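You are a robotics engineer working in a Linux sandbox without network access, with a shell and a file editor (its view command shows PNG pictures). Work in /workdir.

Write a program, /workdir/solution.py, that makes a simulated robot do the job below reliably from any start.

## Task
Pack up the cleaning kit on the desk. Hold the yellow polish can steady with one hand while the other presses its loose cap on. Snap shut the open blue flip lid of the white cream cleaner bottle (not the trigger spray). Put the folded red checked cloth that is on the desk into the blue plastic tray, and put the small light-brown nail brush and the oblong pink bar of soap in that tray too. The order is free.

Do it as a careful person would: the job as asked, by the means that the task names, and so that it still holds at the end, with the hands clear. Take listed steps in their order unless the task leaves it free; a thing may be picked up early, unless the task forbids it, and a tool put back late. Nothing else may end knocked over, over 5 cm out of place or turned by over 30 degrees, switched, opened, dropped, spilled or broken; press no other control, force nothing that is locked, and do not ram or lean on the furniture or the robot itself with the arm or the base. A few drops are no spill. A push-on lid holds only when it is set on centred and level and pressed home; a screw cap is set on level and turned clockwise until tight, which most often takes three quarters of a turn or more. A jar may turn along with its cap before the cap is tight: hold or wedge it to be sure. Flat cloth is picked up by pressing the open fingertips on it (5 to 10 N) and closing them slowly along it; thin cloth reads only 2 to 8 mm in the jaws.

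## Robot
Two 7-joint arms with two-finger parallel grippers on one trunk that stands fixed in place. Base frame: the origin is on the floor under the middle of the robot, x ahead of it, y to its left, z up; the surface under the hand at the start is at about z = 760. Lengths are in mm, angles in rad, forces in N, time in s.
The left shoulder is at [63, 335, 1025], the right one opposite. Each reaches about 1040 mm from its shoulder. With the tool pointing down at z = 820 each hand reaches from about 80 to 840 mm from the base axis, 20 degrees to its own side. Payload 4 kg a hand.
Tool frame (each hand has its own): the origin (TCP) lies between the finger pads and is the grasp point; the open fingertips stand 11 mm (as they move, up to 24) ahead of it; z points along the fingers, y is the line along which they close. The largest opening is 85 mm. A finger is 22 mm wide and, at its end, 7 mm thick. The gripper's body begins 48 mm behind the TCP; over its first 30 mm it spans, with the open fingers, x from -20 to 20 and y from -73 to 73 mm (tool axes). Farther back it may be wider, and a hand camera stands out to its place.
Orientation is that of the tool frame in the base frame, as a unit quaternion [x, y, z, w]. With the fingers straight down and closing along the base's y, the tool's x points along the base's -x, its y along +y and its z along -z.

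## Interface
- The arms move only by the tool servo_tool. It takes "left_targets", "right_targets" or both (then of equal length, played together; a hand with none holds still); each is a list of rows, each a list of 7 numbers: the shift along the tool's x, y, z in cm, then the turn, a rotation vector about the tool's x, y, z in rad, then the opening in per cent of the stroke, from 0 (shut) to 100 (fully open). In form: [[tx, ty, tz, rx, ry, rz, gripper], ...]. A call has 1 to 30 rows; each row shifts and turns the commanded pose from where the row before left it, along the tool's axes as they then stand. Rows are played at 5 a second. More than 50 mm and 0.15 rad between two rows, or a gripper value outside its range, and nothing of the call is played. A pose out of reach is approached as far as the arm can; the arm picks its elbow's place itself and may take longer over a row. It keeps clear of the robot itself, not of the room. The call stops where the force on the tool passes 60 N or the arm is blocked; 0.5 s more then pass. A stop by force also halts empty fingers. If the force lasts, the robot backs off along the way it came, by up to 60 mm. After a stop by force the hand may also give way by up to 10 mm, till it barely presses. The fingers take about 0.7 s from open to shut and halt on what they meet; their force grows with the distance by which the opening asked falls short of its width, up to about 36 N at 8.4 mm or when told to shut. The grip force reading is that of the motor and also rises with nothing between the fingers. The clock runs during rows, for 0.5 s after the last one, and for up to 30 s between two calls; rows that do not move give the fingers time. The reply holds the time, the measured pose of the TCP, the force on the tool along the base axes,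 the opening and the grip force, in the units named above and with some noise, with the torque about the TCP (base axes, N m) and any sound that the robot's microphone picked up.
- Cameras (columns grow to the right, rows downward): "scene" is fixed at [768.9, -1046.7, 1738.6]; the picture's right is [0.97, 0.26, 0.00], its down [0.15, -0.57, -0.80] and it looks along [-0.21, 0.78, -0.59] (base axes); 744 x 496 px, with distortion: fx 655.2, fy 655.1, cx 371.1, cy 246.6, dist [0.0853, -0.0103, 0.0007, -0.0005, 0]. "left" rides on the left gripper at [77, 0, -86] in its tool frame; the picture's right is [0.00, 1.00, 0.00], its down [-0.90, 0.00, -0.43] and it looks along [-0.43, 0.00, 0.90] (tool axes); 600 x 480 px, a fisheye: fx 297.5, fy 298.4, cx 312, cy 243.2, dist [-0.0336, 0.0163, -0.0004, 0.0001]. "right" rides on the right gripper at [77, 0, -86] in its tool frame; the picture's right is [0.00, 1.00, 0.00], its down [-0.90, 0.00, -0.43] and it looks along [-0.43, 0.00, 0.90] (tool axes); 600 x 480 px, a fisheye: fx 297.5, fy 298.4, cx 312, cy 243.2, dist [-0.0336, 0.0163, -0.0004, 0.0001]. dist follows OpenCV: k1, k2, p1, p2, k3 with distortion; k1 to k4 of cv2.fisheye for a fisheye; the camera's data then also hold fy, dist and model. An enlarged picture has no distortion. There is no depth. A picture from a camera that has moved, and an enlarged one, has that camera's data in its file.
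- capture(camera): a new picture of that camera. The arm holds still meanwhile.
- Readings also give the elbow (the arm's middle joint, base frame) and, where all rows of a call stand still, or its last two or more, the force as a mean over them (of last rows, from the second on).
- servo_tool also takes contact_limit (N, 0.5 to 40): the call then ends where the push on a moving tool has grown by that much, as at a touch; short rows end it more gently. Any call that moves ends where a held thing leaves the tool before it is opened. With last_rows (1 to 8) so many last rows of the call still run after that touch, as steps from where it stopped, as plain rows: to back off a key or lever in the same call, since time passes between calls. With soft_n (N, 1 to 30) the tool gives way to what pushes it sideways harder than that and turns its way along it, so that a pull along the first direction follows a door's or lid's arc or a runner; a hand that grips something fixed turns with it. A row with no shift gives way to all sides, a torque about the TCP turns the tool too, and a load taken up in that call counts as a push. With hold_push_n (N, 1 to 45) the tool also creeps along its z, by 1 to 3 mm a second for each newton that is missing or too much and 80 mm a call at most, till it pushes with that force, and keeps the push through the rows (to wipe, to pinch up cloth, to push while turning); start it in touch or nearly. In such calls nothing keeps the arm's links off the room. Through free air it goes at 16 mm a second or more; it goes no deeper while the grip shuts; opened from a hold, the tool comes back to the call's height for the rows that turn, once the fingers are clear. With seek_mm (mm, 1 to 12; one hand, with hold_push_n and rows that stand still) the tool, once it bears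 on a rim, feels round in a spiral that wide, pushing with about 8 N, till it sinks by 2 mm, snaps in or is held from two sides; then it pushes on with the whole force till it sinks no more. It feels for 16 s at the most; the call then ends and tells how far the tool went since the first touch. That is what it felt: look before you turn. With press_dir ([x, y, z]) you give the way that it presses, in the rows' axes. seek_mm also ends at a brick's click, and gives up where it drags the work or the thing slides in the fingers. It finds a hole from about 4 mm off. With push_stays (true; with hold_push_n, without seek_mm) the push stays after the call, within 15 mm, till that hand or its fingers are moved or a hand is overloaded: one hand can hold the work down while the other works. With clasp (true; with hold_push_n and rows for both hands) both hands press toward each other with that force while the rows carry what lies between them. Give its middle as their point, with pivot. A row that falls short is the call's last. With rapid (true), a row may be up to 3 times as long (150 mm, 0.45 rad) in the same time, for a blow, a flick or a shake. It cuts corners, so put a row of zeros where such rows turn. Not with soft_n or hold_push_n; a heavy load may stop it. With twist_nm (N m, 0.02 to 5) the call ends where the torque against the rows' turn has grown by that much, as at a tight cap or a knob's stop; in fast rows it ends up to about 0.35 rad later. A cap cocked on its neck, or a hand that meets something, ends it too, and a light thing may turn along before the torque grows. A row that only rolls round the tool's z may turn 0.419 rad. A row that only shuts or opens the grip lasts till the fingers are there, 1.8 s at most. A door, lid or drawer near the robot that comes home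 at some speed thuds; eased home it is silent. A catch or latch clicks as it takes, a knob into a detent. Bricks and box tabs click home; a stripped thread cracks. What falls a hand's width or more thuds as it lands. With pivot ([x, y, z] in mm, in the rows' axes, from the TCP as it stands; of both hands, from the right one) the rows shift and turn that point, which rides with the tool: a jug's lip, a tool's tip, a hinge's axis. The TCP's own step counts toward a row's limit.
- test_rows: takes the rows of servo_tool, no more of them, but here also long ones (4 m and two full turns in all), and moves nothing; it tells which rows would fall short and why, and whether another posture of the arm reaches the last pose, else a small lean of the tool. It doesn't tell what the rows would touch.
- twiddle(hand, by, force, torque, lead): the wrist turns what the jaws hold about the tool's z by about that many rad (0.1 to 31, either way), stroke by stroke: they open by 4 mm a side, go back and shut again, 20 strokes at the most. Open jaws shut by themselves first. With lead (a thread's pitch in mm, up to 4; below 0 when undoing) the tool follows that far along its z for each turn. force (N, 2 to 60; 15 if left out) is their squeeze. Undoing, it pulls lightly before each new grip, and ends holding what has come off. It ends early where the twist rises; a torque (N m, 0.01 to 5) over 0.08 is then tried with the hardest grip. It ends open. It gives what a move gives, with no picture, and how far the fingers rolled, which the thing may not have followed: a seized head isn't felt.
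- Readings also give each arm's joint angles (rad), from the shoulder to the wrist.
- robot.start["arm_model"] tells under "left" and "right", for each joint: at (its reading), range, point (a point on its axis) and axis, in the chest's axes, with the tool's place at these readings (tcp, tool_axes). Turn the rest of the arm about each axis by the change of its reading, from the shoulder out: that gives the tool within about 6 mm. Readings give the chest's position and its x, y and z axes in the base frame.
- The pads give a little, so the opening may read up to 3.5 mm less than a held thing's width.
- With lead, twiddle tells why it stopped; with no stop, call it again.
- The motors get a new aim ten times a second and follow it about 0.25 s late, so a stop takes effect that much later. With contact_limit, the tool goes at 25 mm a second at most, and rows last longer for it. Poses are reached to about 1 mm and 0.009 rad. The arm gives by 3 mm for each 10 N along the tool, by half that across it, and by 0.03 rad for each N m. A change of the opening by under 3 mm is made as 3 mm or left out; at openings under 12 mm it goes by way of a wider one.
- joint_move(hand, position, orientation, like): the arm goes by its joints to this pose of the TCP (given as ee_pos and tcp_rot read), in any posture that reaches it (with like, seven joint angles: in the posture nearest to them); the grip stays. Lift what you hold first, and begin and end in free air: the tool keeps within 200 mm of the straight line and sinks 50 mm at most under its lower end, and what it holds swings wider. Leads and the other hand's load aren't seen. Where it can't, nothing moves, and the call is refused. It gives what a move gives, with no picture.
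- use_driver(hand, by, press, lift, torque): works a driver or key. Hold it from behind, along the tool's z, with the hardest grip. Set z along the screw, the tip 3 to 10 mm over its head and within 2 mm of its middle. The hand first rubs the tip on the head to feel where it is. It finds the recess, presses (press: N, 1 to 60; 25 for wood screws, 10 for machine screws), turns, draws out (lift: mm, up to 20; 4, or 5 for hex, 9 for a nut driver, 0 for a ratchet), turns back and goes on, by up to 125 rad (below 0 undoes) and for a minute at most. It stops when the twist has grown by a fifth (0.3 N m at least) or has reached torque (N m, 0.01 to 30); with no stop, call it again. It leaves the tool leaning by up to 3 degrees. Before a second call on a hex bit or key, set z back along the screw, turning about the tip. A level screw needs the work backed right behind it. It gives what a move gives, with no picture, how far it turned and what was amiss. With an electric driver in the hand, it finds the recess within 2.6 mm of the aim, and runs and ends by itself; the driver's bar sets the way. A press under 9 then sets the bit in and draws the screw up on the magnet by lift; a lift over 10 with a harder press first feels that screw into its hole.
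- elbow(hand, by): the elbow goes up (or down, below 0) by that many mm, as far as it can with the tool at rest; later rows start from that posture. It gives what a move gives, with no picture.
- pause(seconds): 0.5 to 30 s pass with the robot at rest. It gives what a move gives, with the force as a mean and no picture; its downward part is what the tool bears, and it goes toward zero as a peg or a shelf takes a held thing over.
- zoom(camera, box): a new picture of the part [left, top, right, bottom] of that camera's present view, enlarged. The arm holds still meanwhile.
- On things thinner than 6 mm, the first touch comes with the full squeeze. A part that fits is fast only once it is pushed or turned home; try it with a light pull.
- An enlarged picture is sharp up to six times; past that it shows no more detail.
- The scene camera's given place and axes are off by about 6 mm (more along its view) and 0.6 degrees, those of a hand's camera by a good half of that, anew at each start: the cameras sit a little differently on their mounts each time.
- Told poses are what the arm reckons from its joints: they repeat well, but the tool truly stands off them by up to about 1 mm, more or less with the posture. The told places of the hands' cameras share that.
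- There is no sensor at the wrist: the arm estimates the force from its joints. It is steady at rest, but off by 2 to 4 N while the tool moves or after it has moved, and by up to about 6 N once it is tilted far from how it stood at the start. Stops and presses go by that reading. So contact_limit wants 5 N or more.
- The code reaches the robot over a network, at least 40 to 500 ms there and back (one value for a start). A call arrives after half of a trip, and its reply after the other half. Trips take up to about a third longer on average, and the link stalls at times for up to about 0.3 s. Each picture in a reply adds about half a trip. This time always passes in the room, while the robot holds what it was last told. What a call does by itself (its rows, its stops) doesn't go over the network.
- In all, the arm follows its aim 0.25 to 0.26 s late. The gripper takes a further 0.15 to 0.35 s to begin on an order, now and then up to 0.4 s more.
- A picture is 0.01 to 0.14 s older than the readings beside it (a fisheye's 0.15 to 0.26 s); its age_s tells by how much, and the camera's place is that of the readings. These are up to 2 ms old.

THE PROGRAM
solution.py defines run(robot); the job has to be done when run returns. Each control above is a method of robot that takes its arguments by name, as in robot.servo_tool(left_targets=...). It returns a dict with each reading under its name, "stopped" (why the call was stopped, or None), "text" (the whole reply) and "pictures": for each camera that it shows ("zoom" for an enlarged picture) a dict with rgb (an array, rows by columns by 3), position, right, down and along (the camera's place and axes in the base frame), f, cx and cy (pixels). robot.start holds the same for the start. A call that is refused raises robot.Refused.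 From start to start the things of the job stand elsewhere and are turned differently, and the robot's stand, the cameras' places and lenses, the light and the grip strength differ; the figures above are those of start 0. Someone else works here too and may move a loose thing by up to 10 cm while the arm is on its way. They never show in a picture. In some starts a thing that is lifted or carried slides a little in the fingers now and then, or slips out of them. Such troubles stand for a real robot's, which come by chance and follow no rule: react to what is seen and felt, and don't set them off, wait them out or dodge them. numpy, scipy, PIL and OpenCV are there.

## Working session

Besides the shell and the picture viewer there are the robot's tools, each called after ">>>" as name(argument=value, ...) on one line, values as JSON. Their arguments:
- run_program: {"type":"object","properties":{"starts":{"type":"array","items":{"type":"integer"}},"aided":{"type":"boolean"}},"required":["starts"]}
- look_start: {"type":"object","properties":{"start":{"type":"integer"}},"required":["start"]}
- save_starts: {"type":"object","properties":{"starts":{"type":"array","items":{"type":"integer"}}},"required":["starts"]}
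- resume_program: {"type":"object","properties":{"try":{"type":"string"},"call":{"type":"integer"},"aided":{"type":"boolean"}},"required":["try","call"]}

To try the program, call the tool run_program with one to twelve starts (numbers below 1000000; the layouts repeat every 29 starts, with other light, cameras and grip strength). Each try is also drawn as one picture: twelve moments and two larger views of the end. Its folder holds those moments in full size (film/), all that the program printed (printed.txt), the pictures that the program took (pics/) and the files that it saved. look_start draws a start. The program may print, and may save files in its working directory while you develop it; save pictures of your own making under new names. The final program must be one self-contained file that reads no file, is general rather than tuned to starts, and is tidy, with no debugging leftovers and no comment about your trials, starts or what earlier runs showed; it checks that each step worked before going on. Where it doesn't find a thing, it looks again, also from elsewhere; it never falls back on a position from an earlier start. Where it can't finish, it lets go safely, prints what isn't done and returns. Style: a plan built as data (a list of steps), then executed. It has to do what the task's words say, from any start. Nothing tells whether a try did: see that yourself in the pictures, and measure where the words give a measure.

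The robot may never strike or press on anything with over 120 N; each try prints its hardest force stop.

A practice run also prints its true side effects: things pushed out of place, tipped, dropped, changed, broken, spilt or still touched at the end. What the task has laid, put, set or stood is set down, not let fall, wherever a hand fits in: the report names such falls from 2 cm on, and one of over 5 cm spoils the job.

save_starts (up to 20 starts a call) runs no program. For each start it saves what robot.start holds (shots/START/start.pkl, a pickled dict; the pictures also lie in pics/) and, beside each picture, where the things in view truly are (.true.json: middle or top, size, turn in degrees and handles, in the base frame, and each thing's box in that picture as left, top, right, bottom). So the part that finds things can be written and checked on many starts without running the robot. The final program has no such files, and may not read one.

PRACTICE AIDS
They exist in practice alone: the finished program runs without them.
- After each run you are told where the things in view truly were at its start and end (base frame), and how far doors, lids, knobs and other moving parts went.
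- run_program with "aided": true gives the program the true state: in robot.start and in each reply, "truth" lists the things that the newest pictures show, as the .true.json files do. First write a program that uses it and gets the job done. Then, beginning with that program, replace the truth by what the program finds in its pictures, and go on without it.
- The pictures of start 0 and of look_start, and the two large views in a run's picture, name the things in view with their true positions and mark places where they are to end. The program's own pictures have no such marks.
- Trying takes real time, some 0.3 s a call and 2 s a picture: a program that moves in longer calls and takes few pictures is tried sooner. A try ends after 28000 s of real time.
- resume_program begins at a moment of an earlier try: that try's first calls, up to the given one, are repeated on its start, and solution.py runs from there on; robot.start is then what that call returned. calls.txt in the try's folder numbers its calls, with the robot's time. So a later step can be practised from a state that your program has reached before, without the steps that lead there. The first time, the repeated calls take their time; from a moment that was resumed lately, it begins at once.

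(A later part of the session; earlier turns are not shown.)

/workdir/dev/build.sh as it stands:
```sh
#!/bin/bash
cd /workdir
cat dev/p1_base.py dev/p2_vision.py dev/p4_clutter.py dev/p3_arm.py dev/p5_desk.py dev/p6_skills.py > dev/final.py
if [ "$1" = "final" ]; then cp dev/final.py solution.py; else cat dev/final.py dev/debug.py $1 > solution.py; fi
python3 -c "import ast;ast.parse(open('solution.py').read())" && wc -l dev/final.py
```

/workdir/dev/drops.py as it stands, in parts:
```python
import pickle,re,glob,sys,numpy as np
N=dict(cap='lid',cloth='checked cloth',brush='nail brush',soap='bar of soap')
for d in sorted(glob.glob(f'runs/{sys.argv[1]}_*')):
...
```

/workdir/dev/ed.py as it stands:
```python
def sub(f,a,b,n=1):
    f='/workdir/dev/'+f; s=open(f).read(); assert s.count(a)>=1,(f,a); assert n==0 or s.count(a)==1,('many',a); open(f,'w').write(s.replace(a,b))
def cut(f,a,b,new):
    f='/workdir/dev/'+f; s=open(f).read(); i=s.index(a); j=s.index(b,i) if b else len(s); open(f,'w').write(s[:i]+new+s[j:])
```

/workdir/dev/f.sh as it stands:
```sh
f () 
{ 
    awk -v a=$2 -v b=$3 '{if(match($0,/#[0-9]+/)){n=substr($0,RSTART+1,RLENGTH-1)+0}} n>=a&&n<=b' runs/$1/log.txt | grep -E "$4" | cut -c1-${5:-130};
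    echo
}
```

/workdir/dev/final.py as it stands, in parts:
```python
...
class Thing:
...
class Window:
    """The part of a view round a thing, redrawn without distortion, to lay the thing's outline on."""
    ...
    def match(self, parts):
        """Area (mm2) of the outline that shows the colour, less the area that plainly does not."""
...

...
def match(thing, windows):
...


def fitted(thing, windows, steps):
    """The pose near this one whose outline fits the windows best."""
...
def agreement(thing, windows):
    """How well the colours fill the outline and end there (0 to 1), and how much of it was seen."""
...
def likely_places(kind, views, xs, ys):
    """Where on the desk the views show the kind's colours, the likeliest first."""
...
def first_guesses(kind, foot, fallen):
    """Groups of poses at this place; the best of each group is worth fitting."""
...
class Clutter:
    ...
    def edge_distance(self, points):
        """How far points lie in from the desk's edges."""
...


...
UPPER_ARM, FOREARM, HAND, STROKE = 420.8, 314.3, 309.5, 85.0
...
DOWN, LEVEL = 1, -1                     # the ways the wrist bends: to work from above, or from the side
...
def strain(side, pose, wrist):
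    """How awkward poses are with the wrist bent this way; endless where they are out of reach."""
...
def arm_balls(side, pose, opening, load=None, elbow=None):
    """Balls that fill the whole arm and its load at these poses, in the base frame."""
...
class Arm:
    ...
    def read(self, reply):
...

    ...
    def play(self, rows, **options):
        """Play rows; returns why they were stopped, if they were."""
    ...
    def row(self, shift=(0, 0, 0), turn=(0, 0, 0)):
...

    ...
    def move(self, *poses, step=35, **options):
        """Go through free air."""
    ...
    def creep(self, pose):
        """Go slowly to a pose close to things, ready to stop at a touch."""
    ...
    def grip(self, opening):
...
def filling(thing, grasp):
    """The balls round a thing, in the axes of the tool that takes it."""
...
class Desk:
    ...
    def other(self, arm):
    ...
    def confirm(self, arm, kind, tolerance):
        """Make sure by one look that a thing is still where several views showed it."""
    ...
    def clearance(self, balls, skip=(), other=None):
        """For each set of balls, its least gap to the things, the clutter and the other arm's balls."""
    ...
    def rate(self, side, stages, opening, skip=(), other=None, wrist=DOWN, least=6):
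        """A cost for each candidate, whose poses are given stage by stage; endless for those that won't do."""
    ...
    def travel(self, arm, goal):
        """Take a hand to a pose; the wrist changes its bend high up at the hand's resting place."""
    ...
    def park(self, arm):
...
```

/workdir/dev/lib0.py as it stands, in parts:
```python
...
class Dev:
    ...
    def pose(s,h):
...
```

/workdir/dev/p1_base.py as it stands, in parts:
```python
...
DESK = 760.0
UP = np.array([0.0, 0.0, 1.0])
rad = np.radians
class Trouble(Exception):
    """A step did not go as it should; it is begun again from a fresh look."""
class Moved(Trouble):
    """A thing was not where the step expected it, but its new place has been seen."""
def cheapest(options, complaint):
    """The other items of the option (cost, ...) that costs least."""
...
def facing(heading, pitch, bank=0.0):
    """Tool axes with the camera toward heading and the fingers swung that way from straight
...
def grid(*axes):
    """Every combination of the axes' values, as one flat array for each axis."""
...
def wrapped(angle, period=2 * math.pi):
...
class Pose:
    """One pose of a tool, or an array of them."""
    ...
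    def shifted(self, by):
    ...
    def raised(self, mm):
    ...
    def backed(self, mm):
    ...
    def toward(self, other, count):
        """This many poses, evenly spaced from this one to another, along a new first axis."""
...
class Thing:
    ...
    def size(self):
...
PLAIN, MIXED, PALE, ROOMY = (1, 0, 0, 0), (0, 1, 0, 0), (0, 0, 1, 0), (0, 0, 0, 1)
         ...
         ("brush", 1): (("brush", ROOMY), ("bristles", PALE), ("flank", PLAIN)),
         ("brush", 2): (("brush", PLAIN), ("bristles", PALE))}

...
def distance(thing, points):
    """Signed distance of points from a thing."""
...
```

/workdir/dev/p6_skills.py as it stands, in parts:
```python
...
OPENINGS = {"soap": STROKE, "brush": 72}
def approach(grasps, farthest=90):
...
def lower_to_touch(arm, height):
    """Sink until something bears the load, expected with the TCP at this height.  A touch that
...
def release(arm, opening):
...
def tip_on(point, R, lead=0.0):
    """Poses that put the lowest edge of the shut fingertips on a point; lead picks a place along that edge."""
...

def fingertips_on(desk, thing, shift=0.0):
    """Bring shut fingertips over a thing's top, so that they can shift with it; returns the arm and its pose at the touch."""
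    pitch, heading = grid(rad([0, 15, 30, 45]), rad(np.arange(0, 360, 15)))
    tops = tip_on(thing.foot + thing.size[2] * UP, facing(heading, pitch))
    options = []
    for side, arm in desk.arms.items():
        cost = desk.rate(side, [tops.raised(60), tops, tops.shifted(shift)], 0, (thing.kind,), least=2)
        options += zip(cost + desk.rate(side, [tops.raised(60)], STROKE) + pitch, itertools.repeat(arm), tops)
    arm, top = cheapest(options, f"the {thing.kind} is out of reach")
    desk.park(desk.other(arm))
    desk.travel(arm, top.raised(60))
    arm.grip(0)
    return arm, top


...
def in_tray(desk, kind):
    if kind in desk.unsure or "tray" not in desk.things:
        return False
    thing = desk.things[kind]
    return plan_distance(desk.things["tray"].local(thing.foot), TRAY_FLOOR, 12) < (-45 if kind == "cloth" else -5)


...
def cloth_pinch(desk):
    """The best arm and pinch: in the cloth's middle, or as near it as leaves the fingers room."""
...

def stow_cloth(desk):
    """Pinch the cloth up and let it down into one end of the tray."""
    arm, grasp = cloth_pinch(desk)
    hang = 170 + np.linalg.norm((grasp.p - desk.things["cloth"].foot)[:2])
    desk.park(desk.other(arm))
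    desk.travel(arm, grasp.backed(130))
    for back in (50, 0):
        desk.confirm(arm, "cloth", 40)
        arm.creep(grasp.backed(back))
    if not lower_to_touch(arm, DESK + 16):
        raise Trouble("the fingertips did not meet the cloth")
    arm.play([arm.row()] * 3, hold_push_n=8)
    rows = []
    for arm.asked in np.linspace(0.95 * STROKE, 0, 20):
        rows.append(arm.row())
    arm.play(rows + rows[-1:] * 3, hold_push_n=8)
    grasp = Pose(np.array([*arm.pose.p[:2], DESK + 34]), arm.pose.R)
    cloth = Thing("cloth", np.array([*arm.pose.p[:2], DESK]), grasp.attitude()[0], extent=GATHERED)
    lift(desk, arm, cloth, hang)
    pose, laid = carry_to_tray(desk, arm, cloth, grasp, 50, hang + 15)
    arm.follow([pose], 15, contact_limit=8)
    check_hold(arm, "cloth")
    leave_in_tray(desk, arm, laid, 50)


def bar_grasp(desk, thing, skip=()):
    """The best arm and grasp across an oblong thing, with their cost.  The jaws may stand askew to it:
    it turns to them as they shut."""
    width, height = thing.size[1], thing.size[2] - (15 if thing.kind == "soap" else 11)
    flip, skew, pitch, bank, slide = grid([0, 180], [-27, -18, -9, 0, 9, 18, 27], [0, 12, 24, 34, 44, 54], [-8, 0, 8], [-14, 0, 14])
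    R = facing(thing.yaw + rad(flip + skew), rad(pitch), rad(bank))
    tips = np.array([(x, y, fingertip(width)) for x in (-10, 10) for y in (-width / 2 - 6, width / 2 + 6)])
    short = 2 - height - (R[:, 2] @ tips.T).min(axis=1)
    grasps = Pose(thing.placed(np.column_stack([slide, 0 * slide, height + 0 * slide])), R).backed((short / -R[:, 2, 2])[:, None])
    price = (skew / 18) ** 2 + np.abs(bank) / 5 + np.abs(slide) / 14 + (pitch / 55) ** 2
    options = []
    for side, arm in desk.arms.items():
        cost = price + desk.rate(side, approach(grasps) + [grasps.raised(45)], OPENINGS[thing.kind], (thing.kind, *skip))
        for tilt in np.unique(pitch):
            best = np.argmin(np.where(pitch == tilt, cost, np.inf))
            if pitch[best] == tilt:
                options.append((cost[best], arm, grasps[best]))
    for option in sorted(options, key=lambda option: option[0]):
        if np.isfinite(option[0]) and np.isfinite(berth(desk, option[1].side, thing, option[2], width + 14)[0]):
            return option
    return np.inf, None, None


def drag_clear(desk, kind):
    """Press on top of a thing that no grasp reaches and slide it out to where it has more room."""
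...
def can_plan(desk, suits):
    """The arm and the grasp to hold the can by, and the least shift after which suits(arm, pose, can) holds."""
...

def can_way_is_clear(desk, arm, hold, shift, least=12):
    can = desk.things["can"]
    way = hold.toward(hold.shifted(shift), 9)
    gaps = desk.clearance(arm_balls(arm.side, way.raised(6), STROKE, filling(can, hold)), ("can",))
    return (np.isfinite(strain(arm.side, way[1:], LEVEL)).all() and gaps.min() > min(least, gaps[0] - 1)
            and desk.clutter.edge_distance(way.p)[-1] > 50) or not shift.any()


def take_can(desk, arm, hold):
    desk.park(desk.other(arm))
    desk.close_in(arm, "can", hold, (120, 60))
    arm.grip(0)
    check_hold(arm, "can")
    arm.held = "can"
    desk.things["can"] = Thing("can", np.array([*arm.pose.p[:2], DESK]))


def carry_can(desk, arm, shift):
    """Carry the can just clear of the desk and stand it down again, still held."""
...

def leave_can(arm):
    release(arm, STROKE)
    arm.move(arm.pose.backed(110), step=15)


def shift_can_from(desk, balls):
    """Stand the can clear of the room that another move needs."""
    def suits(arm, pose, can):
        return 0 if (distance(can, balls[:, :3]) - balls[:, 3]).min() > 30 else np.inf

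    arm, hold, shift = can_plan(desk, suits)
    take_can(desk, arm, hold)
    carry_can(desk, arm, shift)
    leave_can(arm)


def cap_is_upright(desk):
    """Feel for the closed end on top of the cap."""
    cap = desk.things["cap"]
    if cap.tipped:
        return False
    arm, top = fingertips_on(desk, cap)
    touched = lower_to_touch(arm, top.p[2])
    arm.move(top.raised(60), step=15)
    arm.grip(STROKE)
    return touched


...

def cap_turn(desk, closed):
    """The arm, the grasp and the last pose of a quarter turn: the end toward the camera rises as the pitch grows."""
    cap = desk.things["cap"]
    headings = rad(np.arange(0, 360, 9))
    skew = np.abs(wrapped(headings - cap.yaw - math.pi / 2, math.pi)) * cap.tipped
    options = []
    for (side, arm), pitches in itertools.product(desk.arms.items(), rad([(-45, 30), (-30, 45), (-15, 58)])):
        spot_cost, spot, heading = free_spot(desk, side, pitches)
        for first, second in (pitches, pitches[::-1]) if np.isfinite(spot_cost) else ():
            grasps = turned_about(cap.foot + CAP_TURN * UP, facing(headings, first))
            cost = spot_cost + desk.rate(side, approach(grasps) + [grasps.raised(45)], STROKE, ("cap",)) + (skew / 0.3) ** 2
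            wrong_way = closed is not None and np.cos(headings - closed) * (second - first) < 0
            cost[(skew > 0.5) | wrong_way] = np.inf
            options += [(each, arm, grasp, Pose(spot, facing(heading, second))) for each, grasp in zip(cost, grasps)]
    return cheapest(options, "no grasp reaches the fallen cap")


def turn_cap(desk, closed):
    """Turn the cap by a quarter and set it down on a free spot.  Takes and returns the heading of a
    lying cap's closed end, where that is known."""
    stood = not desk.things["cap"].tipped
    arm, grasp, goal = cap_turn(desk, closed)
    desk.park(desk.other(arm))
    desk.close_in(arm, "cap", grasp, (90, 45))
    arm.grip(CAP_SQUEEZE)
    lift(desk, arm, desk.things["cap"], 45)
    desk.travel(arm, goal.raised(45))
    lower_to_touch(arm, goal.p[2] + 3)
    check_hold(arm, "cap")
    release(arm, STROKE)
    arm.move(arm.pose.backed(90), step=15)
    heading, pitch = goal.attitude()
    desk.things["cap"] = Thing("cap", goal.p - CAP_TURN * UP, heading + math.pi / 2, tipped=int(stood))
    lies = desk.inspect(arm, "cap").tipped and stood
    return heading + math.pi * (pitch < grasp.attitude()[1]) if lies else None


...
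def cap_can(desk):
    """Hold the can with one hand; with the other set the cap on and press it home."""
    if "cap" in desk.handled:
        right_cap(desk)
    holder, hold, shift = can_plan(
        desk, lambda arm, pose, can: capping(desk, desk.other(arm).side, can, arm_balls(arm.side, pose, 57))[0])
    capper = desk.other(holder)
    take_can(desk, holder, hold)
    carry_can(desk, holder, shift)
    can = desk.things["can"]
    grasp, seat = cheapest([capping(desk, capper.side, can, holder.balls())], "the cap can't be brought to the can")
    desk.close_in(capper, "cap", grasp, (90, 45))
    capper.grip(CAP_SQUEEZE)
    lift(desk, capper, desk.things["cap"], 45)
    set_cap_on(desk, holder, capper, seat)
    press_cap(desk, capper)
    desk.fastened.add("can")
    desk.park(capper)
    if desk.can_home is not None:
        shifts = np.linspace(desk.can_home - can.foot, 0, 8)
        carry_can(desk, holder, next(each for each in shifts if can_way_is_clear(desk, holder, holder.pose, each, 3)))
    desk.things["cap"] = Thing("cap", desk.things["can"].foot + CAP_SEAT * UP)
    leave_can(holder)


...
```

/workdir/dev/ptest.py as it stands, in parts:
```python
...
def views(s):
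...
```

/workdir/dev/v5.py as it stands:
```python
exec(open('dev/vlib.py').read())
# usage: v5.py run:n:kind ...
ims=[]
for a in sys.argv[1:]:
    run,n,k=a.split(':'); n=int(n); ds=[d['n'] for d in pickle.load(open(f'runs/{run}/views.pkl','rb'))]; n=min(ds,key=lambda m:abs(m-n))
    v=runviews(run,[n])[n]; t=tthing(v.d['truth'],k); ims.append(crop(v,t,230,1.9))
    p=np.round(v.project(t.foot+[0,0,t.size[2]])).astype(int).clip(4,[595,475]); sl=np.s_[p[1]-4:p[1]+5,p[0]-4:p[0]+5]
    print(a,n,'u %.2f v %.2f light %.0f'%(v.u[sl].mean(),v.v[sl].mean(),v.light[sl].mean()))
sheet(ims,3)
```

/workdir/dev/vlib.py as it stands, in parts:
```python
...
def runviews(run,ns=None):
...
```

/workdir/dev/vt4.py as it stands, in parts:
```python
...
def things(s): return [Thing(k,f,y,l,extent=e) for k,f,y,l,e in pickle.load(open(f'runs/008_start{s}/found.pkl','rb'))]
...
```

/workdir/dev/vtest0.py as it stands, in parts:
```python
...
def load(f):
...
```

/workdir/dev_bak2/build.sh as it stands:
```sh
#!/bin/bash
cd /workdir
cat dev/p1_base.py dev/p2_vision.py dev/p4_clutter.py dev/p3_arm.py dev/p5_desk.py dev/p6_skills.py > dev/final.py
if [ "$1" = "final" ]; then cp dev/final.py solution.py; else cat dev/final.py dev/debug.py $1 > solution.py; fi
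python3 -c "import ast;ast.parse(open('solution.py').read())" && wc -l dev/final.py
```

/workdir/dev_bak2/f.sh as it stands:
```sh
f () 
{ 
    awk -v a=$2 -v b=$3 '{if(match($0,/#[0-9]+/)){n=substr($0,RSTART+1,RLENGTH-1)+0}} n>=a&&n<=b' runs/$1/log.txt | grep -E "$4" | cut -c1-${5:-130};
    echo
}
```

```bash
cd /workdir && source dev/f.sh; python3 dev/drops.py 018 | cut -c1-150; f 018_start30 33 41 '.' 190; grep -n "JUMP.*cream" runs/018_start30/log.txt; f 018_start41 64 71 '.' 190;  f 018_start43 66 73 '.' 190
```

```text
runs/018_start30
   39 #39 t91 l 23 8 [522.7,226.9,781.4] [3,0] -> [520.0, 227.0, 765.0] yaw None tilt None | see#51 cloth 4 [523,228] 90  [196,184,30] err[3,1] z765 t
   63 DROP cloth 5 16 [523,37,986] -> [523.0, 92.0, 773.0] yaw None tilt None | see#76 cloth 4 [529,103] 73  [161,189,30] err[6,11] z773 tiltNone
   115 DROP soap 10 23 [677,51,877] -> [705.0, 116.0, 775.0] yaw 5.0 tilt 0 | see#126 soap 4 [704,116] 4  q0.91 err[-1,0] -1d z775 tilt0
   177 DROP brush 9 19 [663,-11,879] -> [688.0, 75.0, 777.0] yaw -28.0 tilt 0 | see#189 brush 4 [689,77] 151  q0.87 err[1,2] -1d z777 tilt0
   237 DROP cap 8 14 [716,53,1027] -> [939.0, -80.0, 789.0] yaw -83.0 tilt 90 | see#253 cap 4 [938,-78] 93 tip1 q0.79 err[-1,2] z789 tilt90
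runs/018_start38
   46 DROP cloth 7 15 [435,-1,981] -> [443.0, 31.0, 804.0] yaw None tilt None | see#58 cloth 4 [449,48] 48  [174,167,30] err[6,17] z804 tiltNone
   98 DROP soap 7 17 [562,19,878] -> [611.0, 100.0, 775.0] yaw 15.0 tilt 169 | see#110 soap 4 [611,101] 16  q0.91 err[-0,1] 1d z775 tilt169
   148 DROP brush 12 28 [622,39,885] -> [633.0, 63.0, 777.0] yaw -16.0 tilt 0 | see#159 brush 4 [632,65] 165  q0.85 err[-1,2] 1d z777 tilt0
   205 DROP cap 2 13 [858,-177,969] -> [840.0, -108.0, 786.0] yaw -49.0 tilt 180 | see#222 cap 4 [841,-106] 0  q0.86 err[1,2] z786 tilt180
runs/018_start39
   46 DROP cloth 8 16 [437,-63,982] -> [447.0, 1.0, 774.0] yaw None tilt None | see#59 cloth 4 [457,22] 86  [130,183,30] err[10,21] z774 tiltNone
   100 DROP soap 12 22 [536,-45,880] -> [588.0, 19.0, 775.0] yaw -9.0 tilt 11 | see#112 soap 4 [587,19] 173  q0.88 err[-1,0] 2d z775 tilt11
   150 DROP brush 15 29 [617,-104,876] -> [681.0, -94.0, 778.0] yaw 175.0 tilt 90 | see#163 brush 4 [683,-93] 354 tip1 q0.86 err[2,1] -1d z778 tilt90
   211 DROP cap 6 13 [806,-132,1012] -> [877.0, -144.0, 789.0] yaw -112.0 tilt 90 | see#226 cap 4 [876,-142] 67 tip1 q0.86 err[-1,2] z789 tilt90
runs/018_start40
   45 DROP cloth 6 18 [448,43,987] -> [457.0, 96.0, 772.0] yaw None tilt None | see#58 cloth 4 [467,102] 53  [123,194,30] err[10,6] z772 tiltNone
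   99 DROP soap 10 21 [556,14,880] -> [600.0, 53.0, 775.0] yaw 159.0 tilt 0 | see#112 soap 4 [600,50] -23  q0.86 err[0,-3] -2d z775 tilt0
   152 DROP brush 5 17 [564,109,862] -> [580.0, 161.0, 777.0] yaw 167.0 tilt 0 | see#165 brush 4 [579,158] 167  q0.83 err[-1,-3] 0d z777 tilt0
   211 DROP cap 5 13 [776,-29,1019] -> [810.0, -7.0, 786.0] yaw 70.0 tilt 180 | see#226 cap 4 [810,-8] 0  q0.78 err[0,-1] z786 tilt180
runs/018_start41
   42 DROP cloth 6 12 [477,60,980] -> [466.0, 123.0, 807.0] yaw None tilt None | see#54 cloth 4 [464,140] 67  [176,191,30] err[-2,17] z807 tiltNone
   70 #70 t168 l 23 8 [465.4,187.5,779.3] [-84 -> [466.0, 135.0, 800.0] yaw None tilt None | see#82 cloth 4 [456,151] 76  [155,189,30] err[-10,16] z80
   121 DROP soap 7 18 [529,40,880] -> [603.0, 63.0, 775.0] yaw -28.0 tilt 11 | see#132 soap 4 [603,62] 153  q0.86 err[-0,-1] 1d z775 tilt11
   168 #168 t390 l 3 [802.6,341,831.4] [-55,24] -> [803.0, 338.0, 777.0] yaw -56.0 tilt 0 | see#180 brush 4 [803,339] 124  q0.82 err[0,1] 0d z777 tilt
   197 DROP brush 14 30 [523,246,867] -> [560.0, 299.0, 777.0] yaw -142.0 tilt 0 | see#209 brush 4 [561,301] 40  q0.79 err[1,2] 2d z777 tilt0
   #256 t582 l 20 [806,15.5,871.8] [-27,22] F[1,1,1] w47.2 J[0,0.6,-0.1,1.1,0.1] STOP r6 the held thing left the tool  [cap [13,46,95] t90]
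   257 DROP cap 12 19 [806,15,872] -> [828.0, -48.0, 789.0] yaw 89.0 tilt 90 | see#273 cap 4 [829,-49] 90 tip1 q0.81 err[1,-1] z789 tilt90
runs/018_start43
   44 DROP cloth 4 12 [437,77,982] -> [443.0, 135.0, 775.0] yaw None tilt None | see#57 cloth 4 [448,160] 0  [180,136,30] err[5,25] z775 tiltNone
   72 #72 t162 l 23 8 [458.5,149.3,783.4] [-97 -> [444.0, 134.0, 772.0] yaw None tilt None | see#84 cloth 4 [452,162] 90  [140,176,30] err[8,28] z772 
   122 DROP soap 8 28 [703,114,851] -> [759.0, 164.0, 775.0] yaw 109.0 tilt 0 | see#133 soap 4 [763,167] 107  q0.87 err[4,3] -2d z775 tilt0
   171 DROP brush 4 17 [532,-9,884] -> [646.0, 104.0, 777.0] yaw -120.0 tilt 180 | see#184 brush 4 NONE {'centre': [646.0, 104.0, 777.0], 'yaw': -120.
   252 DROP cap 6 17 [834,-163,958] -> [713.0, 12.0, 789.0] yaw -22.0 tilt 90 | see#267 cap 4 [717,13] 157 tip1 q0.81 err[4,1] z789 tilt90
   see#33 cloth 1 [525,232] 90  [188,188,30] err[7,5] z765 tiltNone
#34 t80 l 16 14 [520.7,227.6,853.8] [3,-0] F[1,1,0] w85.2 J[0.1,1.7,-0.1,0.8,-0.2]   
   see#35 cloth 1 [525,230] 5  [181,189,30] err[7,3] z765 tiltNone
#36 t84 l 10 14 [520.5,227,804.7] [3,-0] F[2,0,0] w85.2 J[0.1,1.7,-0.1,0.7,-0.2]   
#37 t87 l 13 6 [520.7,227.5,774.1] [3,-0] F[1,2,1] w85.2 J[0.1,1.8,-0.1,0.6,-0.2] STOP r13 touch  
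#38 t88 l 3 8 [520.7,227.2,773.5] [3,-0] F[-1,2,8] w85.6 J[0.1,1.8,-0.1,0.6,-0.2]   
#39 t91 l 23 8 [522.7,226.9,781.4] [3,0] F[0,3,-1] w66.4 J[0.1,1.8,-0.1,0.7,-0.2] STOP r6 the held thing left the tool  
TROUBLE the cloth is not in the left hand, whose jaws read 66 mm
== let_go left cpu12
#40 t93 l 2 [522.8,226.9,781.7] [3,0] F[1,2,-1] w85.2 J[0.1,1.8,-0.1,0.7,-0.2]   
== let_go right cpu12
== carry_out put the cloth in the tray cpu12
#41 t97 l 13 [540.3,480.8,1129.5] [-5,14] F[0,1,1] w85.2 J[0.1,1.3,-0.2,1.4,0.5]   

409:   JUMP#373-374 cream cleaner [620,-300,863] [619,-424,784] 0.0 0.0 89
412:   JUMP#374-375 cream cleaner [619,-424,784] [620,-414,783] 0.0 -1.0 90
   see#64 cloth 1 [449,104] 36  [219,191,30] err[-17,-19] z807 tiltNone
#65 t158 l 16 14 [465.6,189.9,854.2] [-84,0] F[1,1,0] w85.2 J[-0.4,1.8,0.3,0.8,0.9]   
   see#66 cloth 1 [461,134] 80  [156,274,30] err[-5,11] z807 tiltNone
#67 t161 l 10 14 [465.1,189.8,805.6] [-84,-0] F[1,0,1] w85.2 J[-0.3,1.9,0.3,0.7,0.8]   
   JUMP#67-68 checked cloth [466,123,806] [465,134,801] None None None
#68 t164 l 14 6 [466,188.9,774.7] [-84,-0] F[2,0,4] w85.2 J[-0.3,1.9,0.4,0.6,0.8] STOP r14 touch  
#69 t166 l 3 8 [465,188.9,773.6] [-84,-0] F[-0,1,7] w85.6 J[-0.3,1.9,0.4,0.6,0.8]   
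#70 t168 l 23 8 [465.4,187.5,779.3] [-84,1] F[1,0,3] w70.8 J[-0.3,1.9,0.4,0.6,0.8] STOP r4 the held thing left the tool  
TROUBLE the cloth is not in the left hand, whose jaws read 71 mm
== let_go left cpu22
#71 t170 l 2 [465.4,187.5,777.8] [-84,1] F[1,1,0] w85.2 J[-0.3,1.9,0.4,0.6,0.8]   
== let_go right cpu22
== carry_out put the cloth in the tray cpu22

   see#66 cloth 1 [453,157] 88  [129,195,30] err[10,22] z775 tiltNone
#67 t152 l 16 14 [457.5,148.7,855.5] [-97,-0] F[1,-2,3] w85.3 J[-0.3,1.8,0.2,0.8,1.1]   
   see#68 cloth 1 [456,152] 87  [121,204,30] err[13,17] z775 tiltNone
#69 t155 l 11 14 [457.3,150.3,805] [-97,0] F[0,-1,2] w85.3 J[-0.3,1.9,0.3,0.7,1]   
#70 t158 l 13 6 [458.4,149.4,777.5] [-97,0] F[1,-1,5] w85.3 J[-0.3,1.9,0.3,0.6,1] STOP r12 touch  
#71 t159 l 3 8 [458.3,149.6,776.8] [-97,0] F[2,-1,7] w85.7 J[-0.3,1.9,0.3,0.6,1]   
#72 t162 l 23 8 [458.5,149.3,783.4] [-97,0] F[0,-0,1] w71.3 J[-0.3,1.9,0.3,0.6,1] STOP r5 the held thing left the tool  
TROUBLE the cloth is not in the left hand, whose jaws read 71 mm
== let_go left cpu21
#73 t163 l 2 [458.6,149.4,783.5] [-97,0] F[0,-1,1] w85.3 J[-0.3,1.9,0.3,0.6,1]   
== let_go right cpu21
== carry_out put the cloth in the tray cpu21
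```

```bash
cd /workdir && source dev/f.sh; f 018_start30 366 380 '.' 170; grep "see.*bottle" runs/018_start30/log.txt | tail -2; ls runs/018_start30/film
```

```text
#366 t861 l 6 28 [711.5,70.9,1000.3] [15,14] F[-5,5,27] w0.0 J[-0,0.6,0.2,1.4,-0.7]  HEARD snap 
#367 t862 l 4 [711.3,71.2,1014.3] [15,12] F[0,2,-0] w0.0 J[-0,0.4,0.2,1.6,-0.7]   
#368 t864 l 3 [711.7,71.9,1042.5] [15,13] F[0,3,-0] w0.0 J[-0,0.4,0.2,1.7,-0.7]   
#369 t866 l 2 [711.5,71.6,1043.3] [15,13] F[0,2,0] w84.8 J[-0,0.4,0.2,1.7,-0.7]   
#370 t870 l 13 [542.3,480,1130.6] [-5,14] F[0,1,-0] w84.8 J[-0.1,1.3,-0.1,1.4,0.4]   
   JUMP#370-371 lid [707,69,950] [797,70,956] -85.0 -85.0 0
#371 t873 r 10 [795.8,69.2,884.6] [56,85] F[-3,4,-2] w56.4 J[-0.1,1.3,0.9,-1,-0.4]   [can [-20,-0,2] t0]
#372 t875 r 6 6 [796.5,69.4,878.1] [56,85] F[-2,4,1] w56.4 J[-0.1,1.3,0.9,-1,-0.4] STOP r6 touch  [can [-20,0,2] t0]
#373 t877 r 2 [795.6,69.6,878.3] [56,85] F[-2,4,1] w85.2 J[-0.1,1.3,0.9,-1,-0.4]   [can [-21,1,3] t0]
   JUMP#373-374 cream cleaner [620,-300,863] [619,-424,784] 0.0 0.0 89
#374 t880 r 8 [734.4,-21.9,886.8] [56,85] F[-2,4,2] w85.2 J[-0.1,1.6,1,-1.2,-0.3]   
== park left cpu97
   JUMP#374-375 cream cleaner [619,-424,784] [620,-414,783] 0.0 -1.0 90
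#375 t882 l 1 [538.8,479.8,1130.7] [-5,14] F[0,1,0] w84.8 J[-0.1,1.3,-0.1,1.4,0.4]   
== park right cpu98
#376 t888 r 20 [700.4,-378.9,1132.1] [-4,88] F[-1,5,1] w85.2 J[-0.1,2.2,0,-1,0]   
#377 t896 r swing [540.5,-479.6,1130.2] [5,14] F[-1,2,0] w85.2 J[-0,1.3,-0.1,1.4,0.5]   

   see#189 bottle 4 [620,-299] -85 lid0 q0.84 err[0,1] -175d z863 tilt0
   see#253 bottle 4 [619,-299] -82 lid2 q0.85 err[-1,1] -172d z863 tilt0
00_0s.png
01_43s.png
02_68s.png
03_107s.png
04_159s.png
05_228s.png
06_288s.png
07_399s.png
08_554s.png
09_725s.png
10_807s.png
11_896s.png
```

View /workdir/runs/018_start30/film.png

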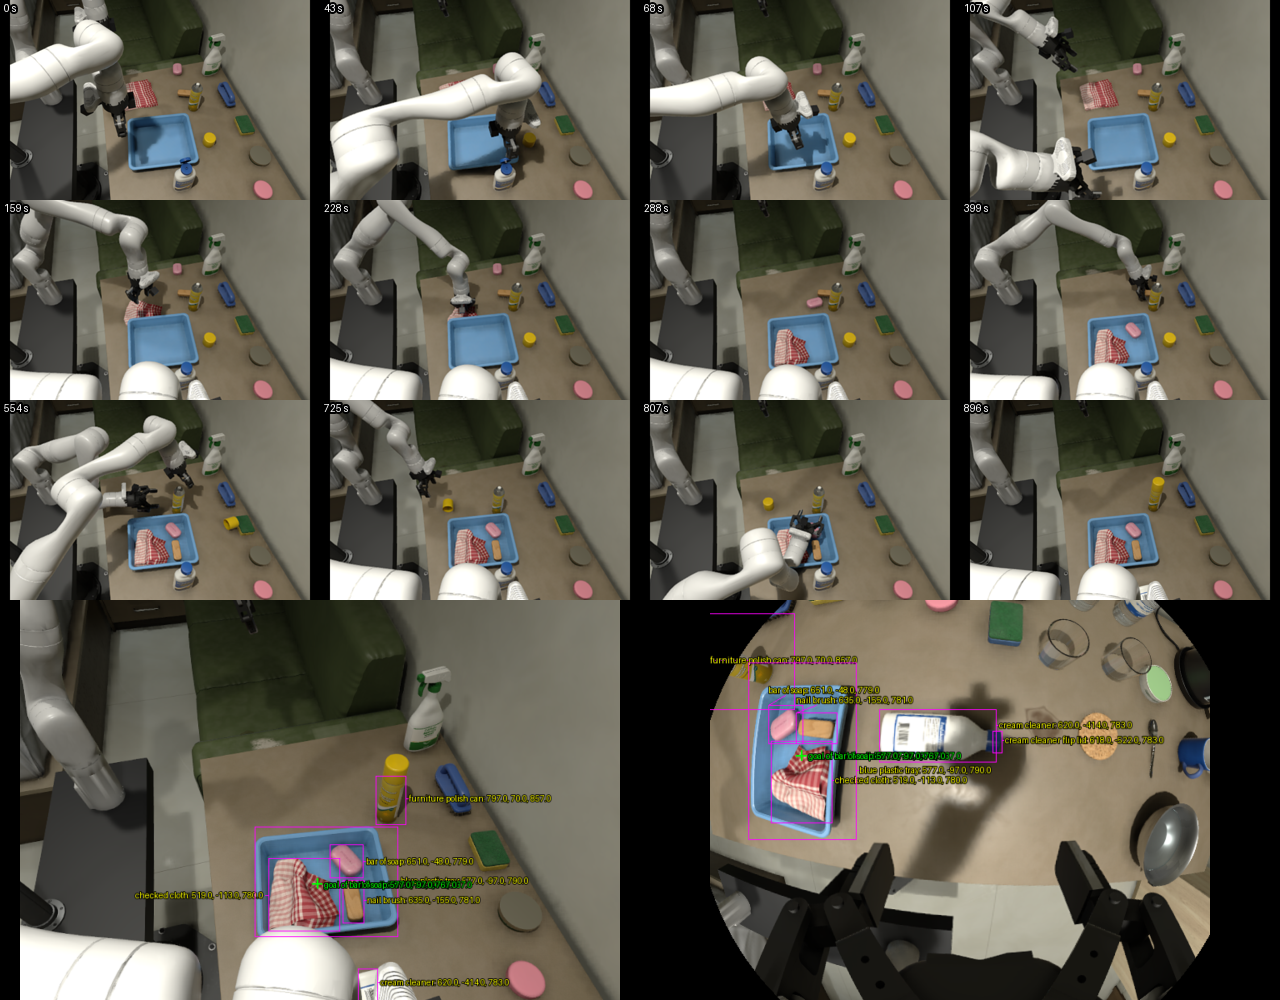

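```bash
cd /workdir && source dev/f.sh; f 018_start38 58 80 'see.*cloth' 150; f 018_start39 58 82 'see.*cloth' 150; f 018_start39 200 236 'see.*ca[np]|JUMP|TROU' 150; f 018_start40 222 236 'see.*ca[np]|JUMP|TROU' 150; python3 dev/v7.py 018_start38:66:cloth:4 018_start39:68:cloth:4 018_start43:184:brush:4 018_start43:192:brush:4; python3 dev/vt11.py 018_start43:184:brush 018_start43:192:brush
```

```text
   see#58 cloth 4 [449,48] 48  [174,167,30] err[6,17] z804 tiltNone
   see#65 cloth 3 [430,33] 52  [191,200,30] err[-13,2] z804 tiltNone
   see#67 cloth 1 [423,52] 59  [177,211,30] err[-20,21] z804 tiltNone
   see#69 cloth 1 [473,85] 32  [160,229,30] err[30,54] z804 tiltNone
   see#75 cloth 3 [435,27] 90  [184,224,30] err[-8,-4] z804 tiltNone
   see#77 cloth 1 [446,63] 41  [175,212,30] err[3,32] z804 tiltNone
   see#79 cloth 1 [452,73] 27  [158,233,30] err[9,42] z804 tiltNone

   see#59 cloth 4 [457,22] 86  [130,183,30] err[10,21] z774 tiltNone
   see#66 cloth 3 [459,8] 90  [152,192,30] err[12,7] z774 tiltNone
   see#69 cloth 1 [459,20] 88  [127,184,30] err[12,19] z774 tiltNone
   see#71 cloth 1 [443,54] 90  [184,212,30] err[-4,53] z774 tiltNone
   see#77 cloth 3 [459,8] 90  [160,188,30] err[12,7] z774 tiltNone
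   see#79 cloth 1 [461,24] 90  [124,176,30] err[14,23] z774 tiltNone
   see#81 cloth 1 [443,54] 90  [184,212,30] err[-4,53] z774 tiltNone

   see#204 cap 1 [800,-189] 0  q0.91 err[0,1] z786 tilt0
   see#206 cap 1 [801,-189] 0  q0.91 err[1,1] z786 tilt0
TROUBLE dropped cap
   see#226 can 4 [785,-70] 0  q0.70 err[1,1] z857 tilt0
   see#226 cap 4 [876,-142] 67 tip1 q0.86 err[-1,2] z789 tilt90
   see#233 cap 3 [877,-144] 68 tip1 q0.86 err[0,0] z789 tilt90
TROUBLE no grasp reaches the fallen cap

   see#226 can 4 [749,24] 0  q0.72 err[1,-1] z857 tilt0
   see#226 cap 4 [810,-8] 0  q0.78 err[0,-1] z786 tilt180
   see#233 cap 3 [810,-6] 0  q0.81 err[0,1] z786 tilt180
TROUBLE the cap is out of reach

018_start43:184:brush tilt180 yaw-120.0 ->  {0: [-4066, -4106], 1: [-5031, -3232, -4047, -3912], 2: [-3903, -3955]}
018_start43:192:brush tilt180 yaw-120.0 ->  {0: [-2604, -2585], 1: [-4377, -5010, -3247, -3247], 2: [-3524, -3496]}
```

View /workdir/view/a.png

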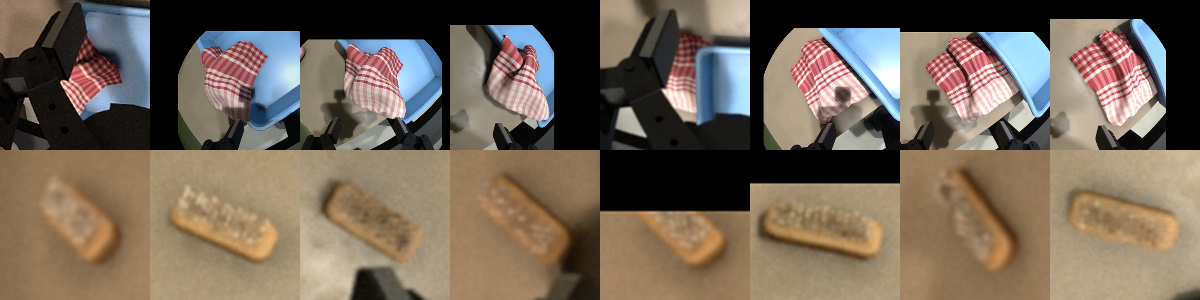

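```bash
cd /workdir && cat > /tmp/e4.py <<'EOF'
exec(open('/workdir/dev/ed.py').read())
# pinch that goes on after a stop
cut('p6_skills.py','''def stow_cloth(desk):''','''    grasp = Pose(np.array([*arm.pose.p[:2], DESK + 34])''','''def pinch(arm):
    """Shut the fingers slowly while their tips bear on the cloth; where they lose it, press again and go on."""
    for _ in range(6):
        arm.asked = min(arm.width, STROKE)
        arm.play([arm.row()] * 3, hold_push_n=8)
        rows = []
        for arm.asked in np.linspace(arm.asked, 0, int(arm.asked / 4) + 2)[1:]:
            rows.append(arm.row())
        if not arm.play(rows + rows[-1:] * 3, hold_push_n=8):
            return


def stow_cloth(desk):
    """Pinch the cloth up and let it down into one end of the tray."""
    arm, grasp = cloth_pinch(desk)
    hang = 170 + np.linalg.norm((grasp.p - desk.things["cloth"].foot)[:2])
    desk.park(desk.other(arm))
    desk.travel(arm, grasp.backed(130))
    for back in (50, 0):
        if "cloth" not in desk.handled:  # one look can't place a rumpled cloth
            desk.confirm(arm, "cloth", 40)
        arm.creep(grasp.backed(back))
    if not lower_to_touch(arm, DESK + 16):
        raise Trouble("the fingertips did not meet the cloth")
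    pinch(arm)
''')
# retreat from the can
cut('p6_skills.py','def can_way_is_clear','def take_can','''def can_way_is_clear(desk, arm, hold, shift, least=12):
    """Whether the can may be carried by this shift, and the hand then be drawn back from it."""
    can = desk.things["can"]
    way = hold.toward(hold.shifted(shift), 9)
    gaps = desk.clearance(arm_balls(arm.side, way.raised(6), STROKE, filling(can, hold)), ("can",))
    return not shift.any() or (np.isfinite(strain(arm.side, way[1:], LEVEL)).all() and gaps.min() > min(least, gaps[0] - 1)
                               and desk.clutter.edge_distance(way.p)[-1] > 50 and retreat(desk, arm, way[-1]) >= 60)


def retreat(desk, arm, hold):
    """How far the open hand can back away from the can."""
    way = hold.toward(hold.backed(120), 9)
    clear = desk.clearance(arm_balls(arm.side, way, STROKE), ("can", "cap")) > 12
    return 15 * np.cumprod(clear[1:]).sum()


''')
sub('p6_skills.py','''def leave_can(arm):
    release(arm, STROKE)
    arm.move(arm.pose.backed(110), step=15)
''','''def leave_can(desk, arm):
    release(arm, STROKE)
    arm.move(arm.pose.backed(retreat(desk, arm, arm.pose)), step=15)
''')
sub('p6_skills.py','leave_can(arm)','leave_can(desk, arm)',0)
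sub('p6_skills.py','leave_can(holder)','leave_can(desk, holder)')
# general: stand the can aside
cut('p6_skills.py','def shift_can_from','def cap_is_upright','''def with_room(desk, planner):
    """The cheapest of a planner's options (cost, arm, pose, ...), after standing the can aside if it is in the way."""
    def best():
        return min(planner(), key=lambda option: option[0], default=(np.inf,))

    choice = best()
    if choice[0] < 3 or "can" not in desk.things:
        return choice
    can = desk.things.pop("can")
    freer = best()
    desk.things["can"] = can
    if choice[0] <= freer[0] + 3:
        return choice
    balls = np.vstack([arm_balls(freer[1].side, pose, STROKE) for pose in approach(freer[2])])
    holder, hold, shift = can_plan(desk, lambda arm, pose, can: 0 if (distance(can, balls[:, :3]) - balls[:, 3]).min() > 30 else np.inf)
    take_can(desk, holder, hold)
    carry_can(desk, holder, shift)
    leave_can(desk, holder)
    return best()


''')
cut('p6_skills.py','def fingertips_on','    desk.park(desk.other(arm))\n    desk.travel(arm, top.raised(60))','''def fingertips_on(desk, thing, shift=0.0):
    """Bring shut fingertips over a thing's top, so that they can shift with it; returns the arm and its pose at the touch."""
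    pitch, heading = grid(rad([0, 15, 30, 45]), rad(np.arange(0, 360, 15)))
    tops = tip_on(thing.foot + thing.size[2] * UP, facing(heading, pitch))

    def options():
        for side, arm in desk.arms.items():
            cost = desk.rate(side, [tops.raised(60), tops, tops.shifted(shift)], 0, (thing.kind,), least=2)
            yield from zip(cost + desk.rate(side, [tops.raised(60)], STROKE) + pitch, itertools.repeat(arm), tops)

    arm, top = cheapest([with_room(desk, options)], f"the {thing.kind} is out of reach")
''')
sub('p6_skills.py','''def bar_grasp(desk, thing, skip=()):
    """The best arm and grasp across an oblong thing, with their cost.  The jaws may stand askew to it:
    it turns to them as they shut."""''','''def bar_grasps(desk, thing):
    """The best option (cost, arm, grasp) across an oblong thing, if there is any.  The jaws may stand
    askew to it: it turns to them as they shut."""''')
sub('p6_skills.py','(thing.kind, *skip))','(thing.kind,))')
sub('p6_skills.py','''            return option
    return np.inf, None, None
''','''            return [option]
    return []
''')
cut('p6_skills.py','''    thing = desk.things[kind]
    cost, arm, grasp = bar_grasp(desk, thing)''','''    desk.park(desk.other(arm))
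    arm.grip(OPENINGS''','''    cost, *choice = with_room(desk, partial(bar_grasps, desk, desk.things[kind]))
    if not np.isfinite(cost):
        drag_clear(desk, kind)
        raise Moved(f"the {kind} had to be drawn out first")
    arm, grasp = choice
''')
sub('p6_skills.py','''def cap_turn(desk, closed):
    """The arm, the grasp and the last pose of a quarter turn: the end toward the camera rises as the pitch grows."""''','''def cap_turns(desk, closed):
    """Options (cost, arm, grasp, last pose) for a quarter turn: the end toward the camera rises as the pitch grows."""''')
sub('p6_skills.py','''    skew = np.abs(wrapped(headings - cap.yaw - math.pi / 2, math.pi)) * cap.tipped
    options = []
''','''    skew = np.abs(wrapped(headings - cap.yaw - math.pi / 2, math.pi)) * cap.tipped
''')
sub('p6_skills.py','''            options += [(each, arm, grasp, Pose(spot, facing(heading, second))) for each, grasp in zip(cost, grasps)]
    return cheapest(options, "no grasp reaches the fallen cap")
''','''            yield cost.min(), arm, grasps[np.argmin(cost)], Pose(spot, facing(heading, second))
''')
sub('p6_skills.py','''    arm, grasp, goal = cap_turn(desk, closed)
''','''    arm, grasp, goal = cheapest([with_room(desk, partial(cap_turns, desk, closed))], "no grasp reaches the fallen cap")
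''')
# inverted brush
sub('p1_base.py','''("brush", 2): (("brush", PLAIN), ("bristles", PALE))}''','''("brush", 2): (("brush", PLAIN), ("bristles", ROOMY))}''')
EOF
python3 /tmp/e4.py && dev/build.sh && python3 dev/vt11.py 018_start43:184:brush 018_start43:192:brush;  python3 dev/v5.py 018_start43:179:brush 018_start43:182:brush 018_start43:184:brush 018_start43:188:brush 018_start43:190:brush 018_start43:192:brush
```

```text
1660 dev/final.py
018_start43:184:brush tilt180 yaw-120.0 -> tip2 yaw60 err[5. 0.] q0.80 1s {0: [-4066, -4106], 1: [-5031, -3232, -4047, -3912], 2: [4948, 4935]}
018_start43:192:brush tilt180 yaw-120.0 -> tip2 yaw61 err[3. 1.] q0.83 1s {0: [-2604, -2585], 1: [-4377, -5010, -3247, -3247], 2: [5597, 5586]}
018_start43:179:brush 180 u 0.04 v -0.05 light 141
018_start43:182:brush 182 u 0.07 v -0.08 light 106
018_start43:184:brush 184 u 0.06 v -0.08 light 118
018_start43:188:brush 188 u 0.05 v -0.07 light 122
018_start43:190:brush 190 u -0.00 v 0.00 light 123
018_start43:192:brush 192 u 0.08 v -0.08 light 134
```

View /workdir/view/a.png

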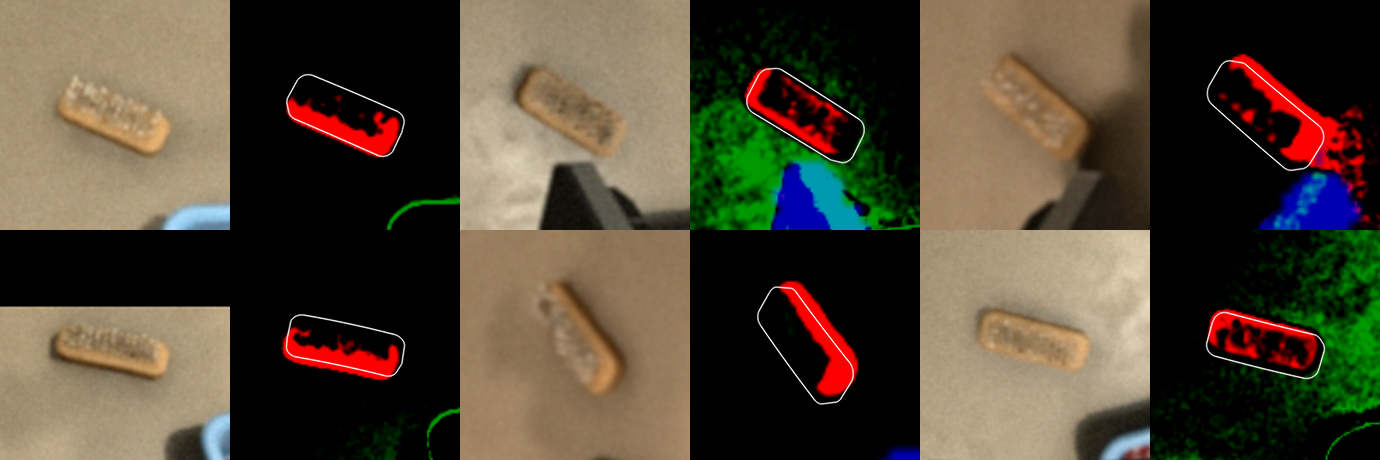

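```bash
cd /workdir && cat > dev/vt14.py <<'EOF'
# best false candidate (fallen models) vs the true one in the first survey
exec(open('dev/vlib.py').read())
for run in sys.argv[1:]:
    ns=[d['n'] for d in pickle.load(open(f'runs/{run}/views.pkl','rb'))][:5]; V=list(runviews(run,ns).values()); vs=V[:4]; d=V[4].d
    th={a:Thing(a,f,y,l,extent=e) for a,(f,y,l,e,*_) in d['things'].items()}; line=run[4:]
    for k in ('soap','brush','cap'):
        o=[t for a,t in th.items() if a!=k]; true=None; false=(0,)
        for foot in likely_places(k,vs,(250,1080),(-620,600)):
            G=first_guesses(k,foot,True); W=[Window(v,G[0][0],o,45) for v in vs]
            t=max((fitted(max(g,key=lambda t:match(t,W)),W,(10,4)) for g in G),key=lambda t:match(t,W)); W=[Window(v,t,o,20) for v in vs]; t=fitted(t,W,(2,.7)); q,seen=agreement(t,W)
            if np.linalg.norm(t.foot-th[k].foot)<30: true=true or f'{q:.2f}/{t.tipped}/{np.linalg.norm(t.foot-th[k].foot):.0f}'
            elif seen>.2: false=max(false,(round(float(q),2),t.tipped,*t.foot[:2].round().astype(int).tolist()))
        line+=f' | {k} {true} {false}'
    print(line,flush=True)
EOF
python3 dev/vt14.py $(cd runs; ls -d 016_* 018_*)
```

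```text
start29 | soap 0.87/0/0 (0.62, 0, 888, -450) | brush 0.80/2/4 (0,) | cap 0.86/0/0 (0,)
start31 | soap 0.83/0/0 (0.65, 0, 888, -349) | brush 0.80/2/4 (0.69, 2, 609, -679) | cap 0.90/0/0 (0,)
start32 | soap 0.90/0/0 (0.63, 0, 891, -453) | brush 0.81/2/2 (0,) | cap 0.89/0/0 (0,)
start34 | soap 0.85/0/0 (0.64, 0, 985, -349) | brush 0.74/2/4 (0.73, 2, 706, -675) | cap 0.88/0/0 (0,)
start35 | soap 0.90/0/0 (0.63, 0, 936, -399) | brush 0.81/2/4 (0.63, 0, 652, -715) | cap 0.90/0/0 (0,)
start37 | soap 0.84/0/0 (0.61, 0, 882, -395) | brush 0.74/2/6 (0.61, 0, 610, -713) | cap 0.86/0/0 (0,)
start30 | soap 0.85/0/0 (0.61, 0, 932, -397) | brush 0.87/0/0 (0,) | cap 0.89/0/0 (0,)
start38 | soap 0.87/0/0 (0.61, 0, 934, -449) | brush 0.84/0/0 (0,) | cap 0.90/0/0 (0,)
start39 | soap 0.85/0/0 (0.64, 0, 934, -450) | brush 0.79/2/5 (0,) | cap 0.89/0/0 (0,)
start40 | soap 0.86/0/0 (0.65, 0, 887, -400) | brush 0.84/2/2 (0,) | cap 0.87/0/0 (0,)
start41 | soap 0.87/0/0 (0.64, 0, 885, -344) | brush 0.86/2/4 (0.67, 2, 607, -676) | cap 0.87/0/0 (0,)
start43 | soap 0.84/0/0 (0.62, 0, 938, -400) | brush 0.72/2/1 (0.6, 0, 653, -713) | cap 0.90/0/0 (0,)
```

```bash
cd /workdir && sed -i 's/("brush", 2): (("brush", PLAIN), ("bristles", ROOMY))}/("brush", 2): (("brush", PLAIN), ("bristles", MIXED))}/' dev/p1_base.py && dev/build.sh && python3 dev/vt11.py 018_start43:184:brush 018_start43:192:brush 018_start39:163:brush 015_start33:152:brush; python3 dev/vt14.py $(cd runs; ls -d 016_*) | cut -d'|' -f1,3
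```

```text
1660 dev/final.py
018_start43:184:brush tilt180 yaw-120.0 -> tip2 yaw60 err[5. 0.] q0.80 1s {0: [-4066, -4106], 1: [-5031, -3232, -4047, -3912], 2: [1303, 1286]}
018_start43:192:brush tilt180 yaw-120.0 -> tip2 yaw61 err[3. 1.] q0.83 2s {0: [-2604, -2585], 1: [-4377, -5010, -3247, -3247], 2: [2014, 2018]}
018_start39:163:brush tilt90 yaw175.0 -> tip1 yaw-6 err[2. 1.] q0.86 1s {0: [2017, 1995], 1: [5795, 3055, 3032, 5777], 2: [1484, 1478]}
015_start33:152:brush tilt90 yaw-102.0 -> tip1 yaw77 err[0. 2.] q0.76 1s {0: [-3627, -3533], 1: [3073, 3067, -1810, -1912], 2: [-1178, -1137]}
start29 | brush 0.86/0/0 (0,) 
start31 | brush 0.80/0/0 (0.61, 0, 605, -672) 
start32 | brush 0.88/0/0 (0,) 
start34 | brush 0.90/0/0 (0.65, 0, 701, -665) 
start35 | brush 0.87/0/0 (0.63, 0, 652, -715) 
start37 | brush 0.87/0/0 (0.61, 0, 610, -713) 
```

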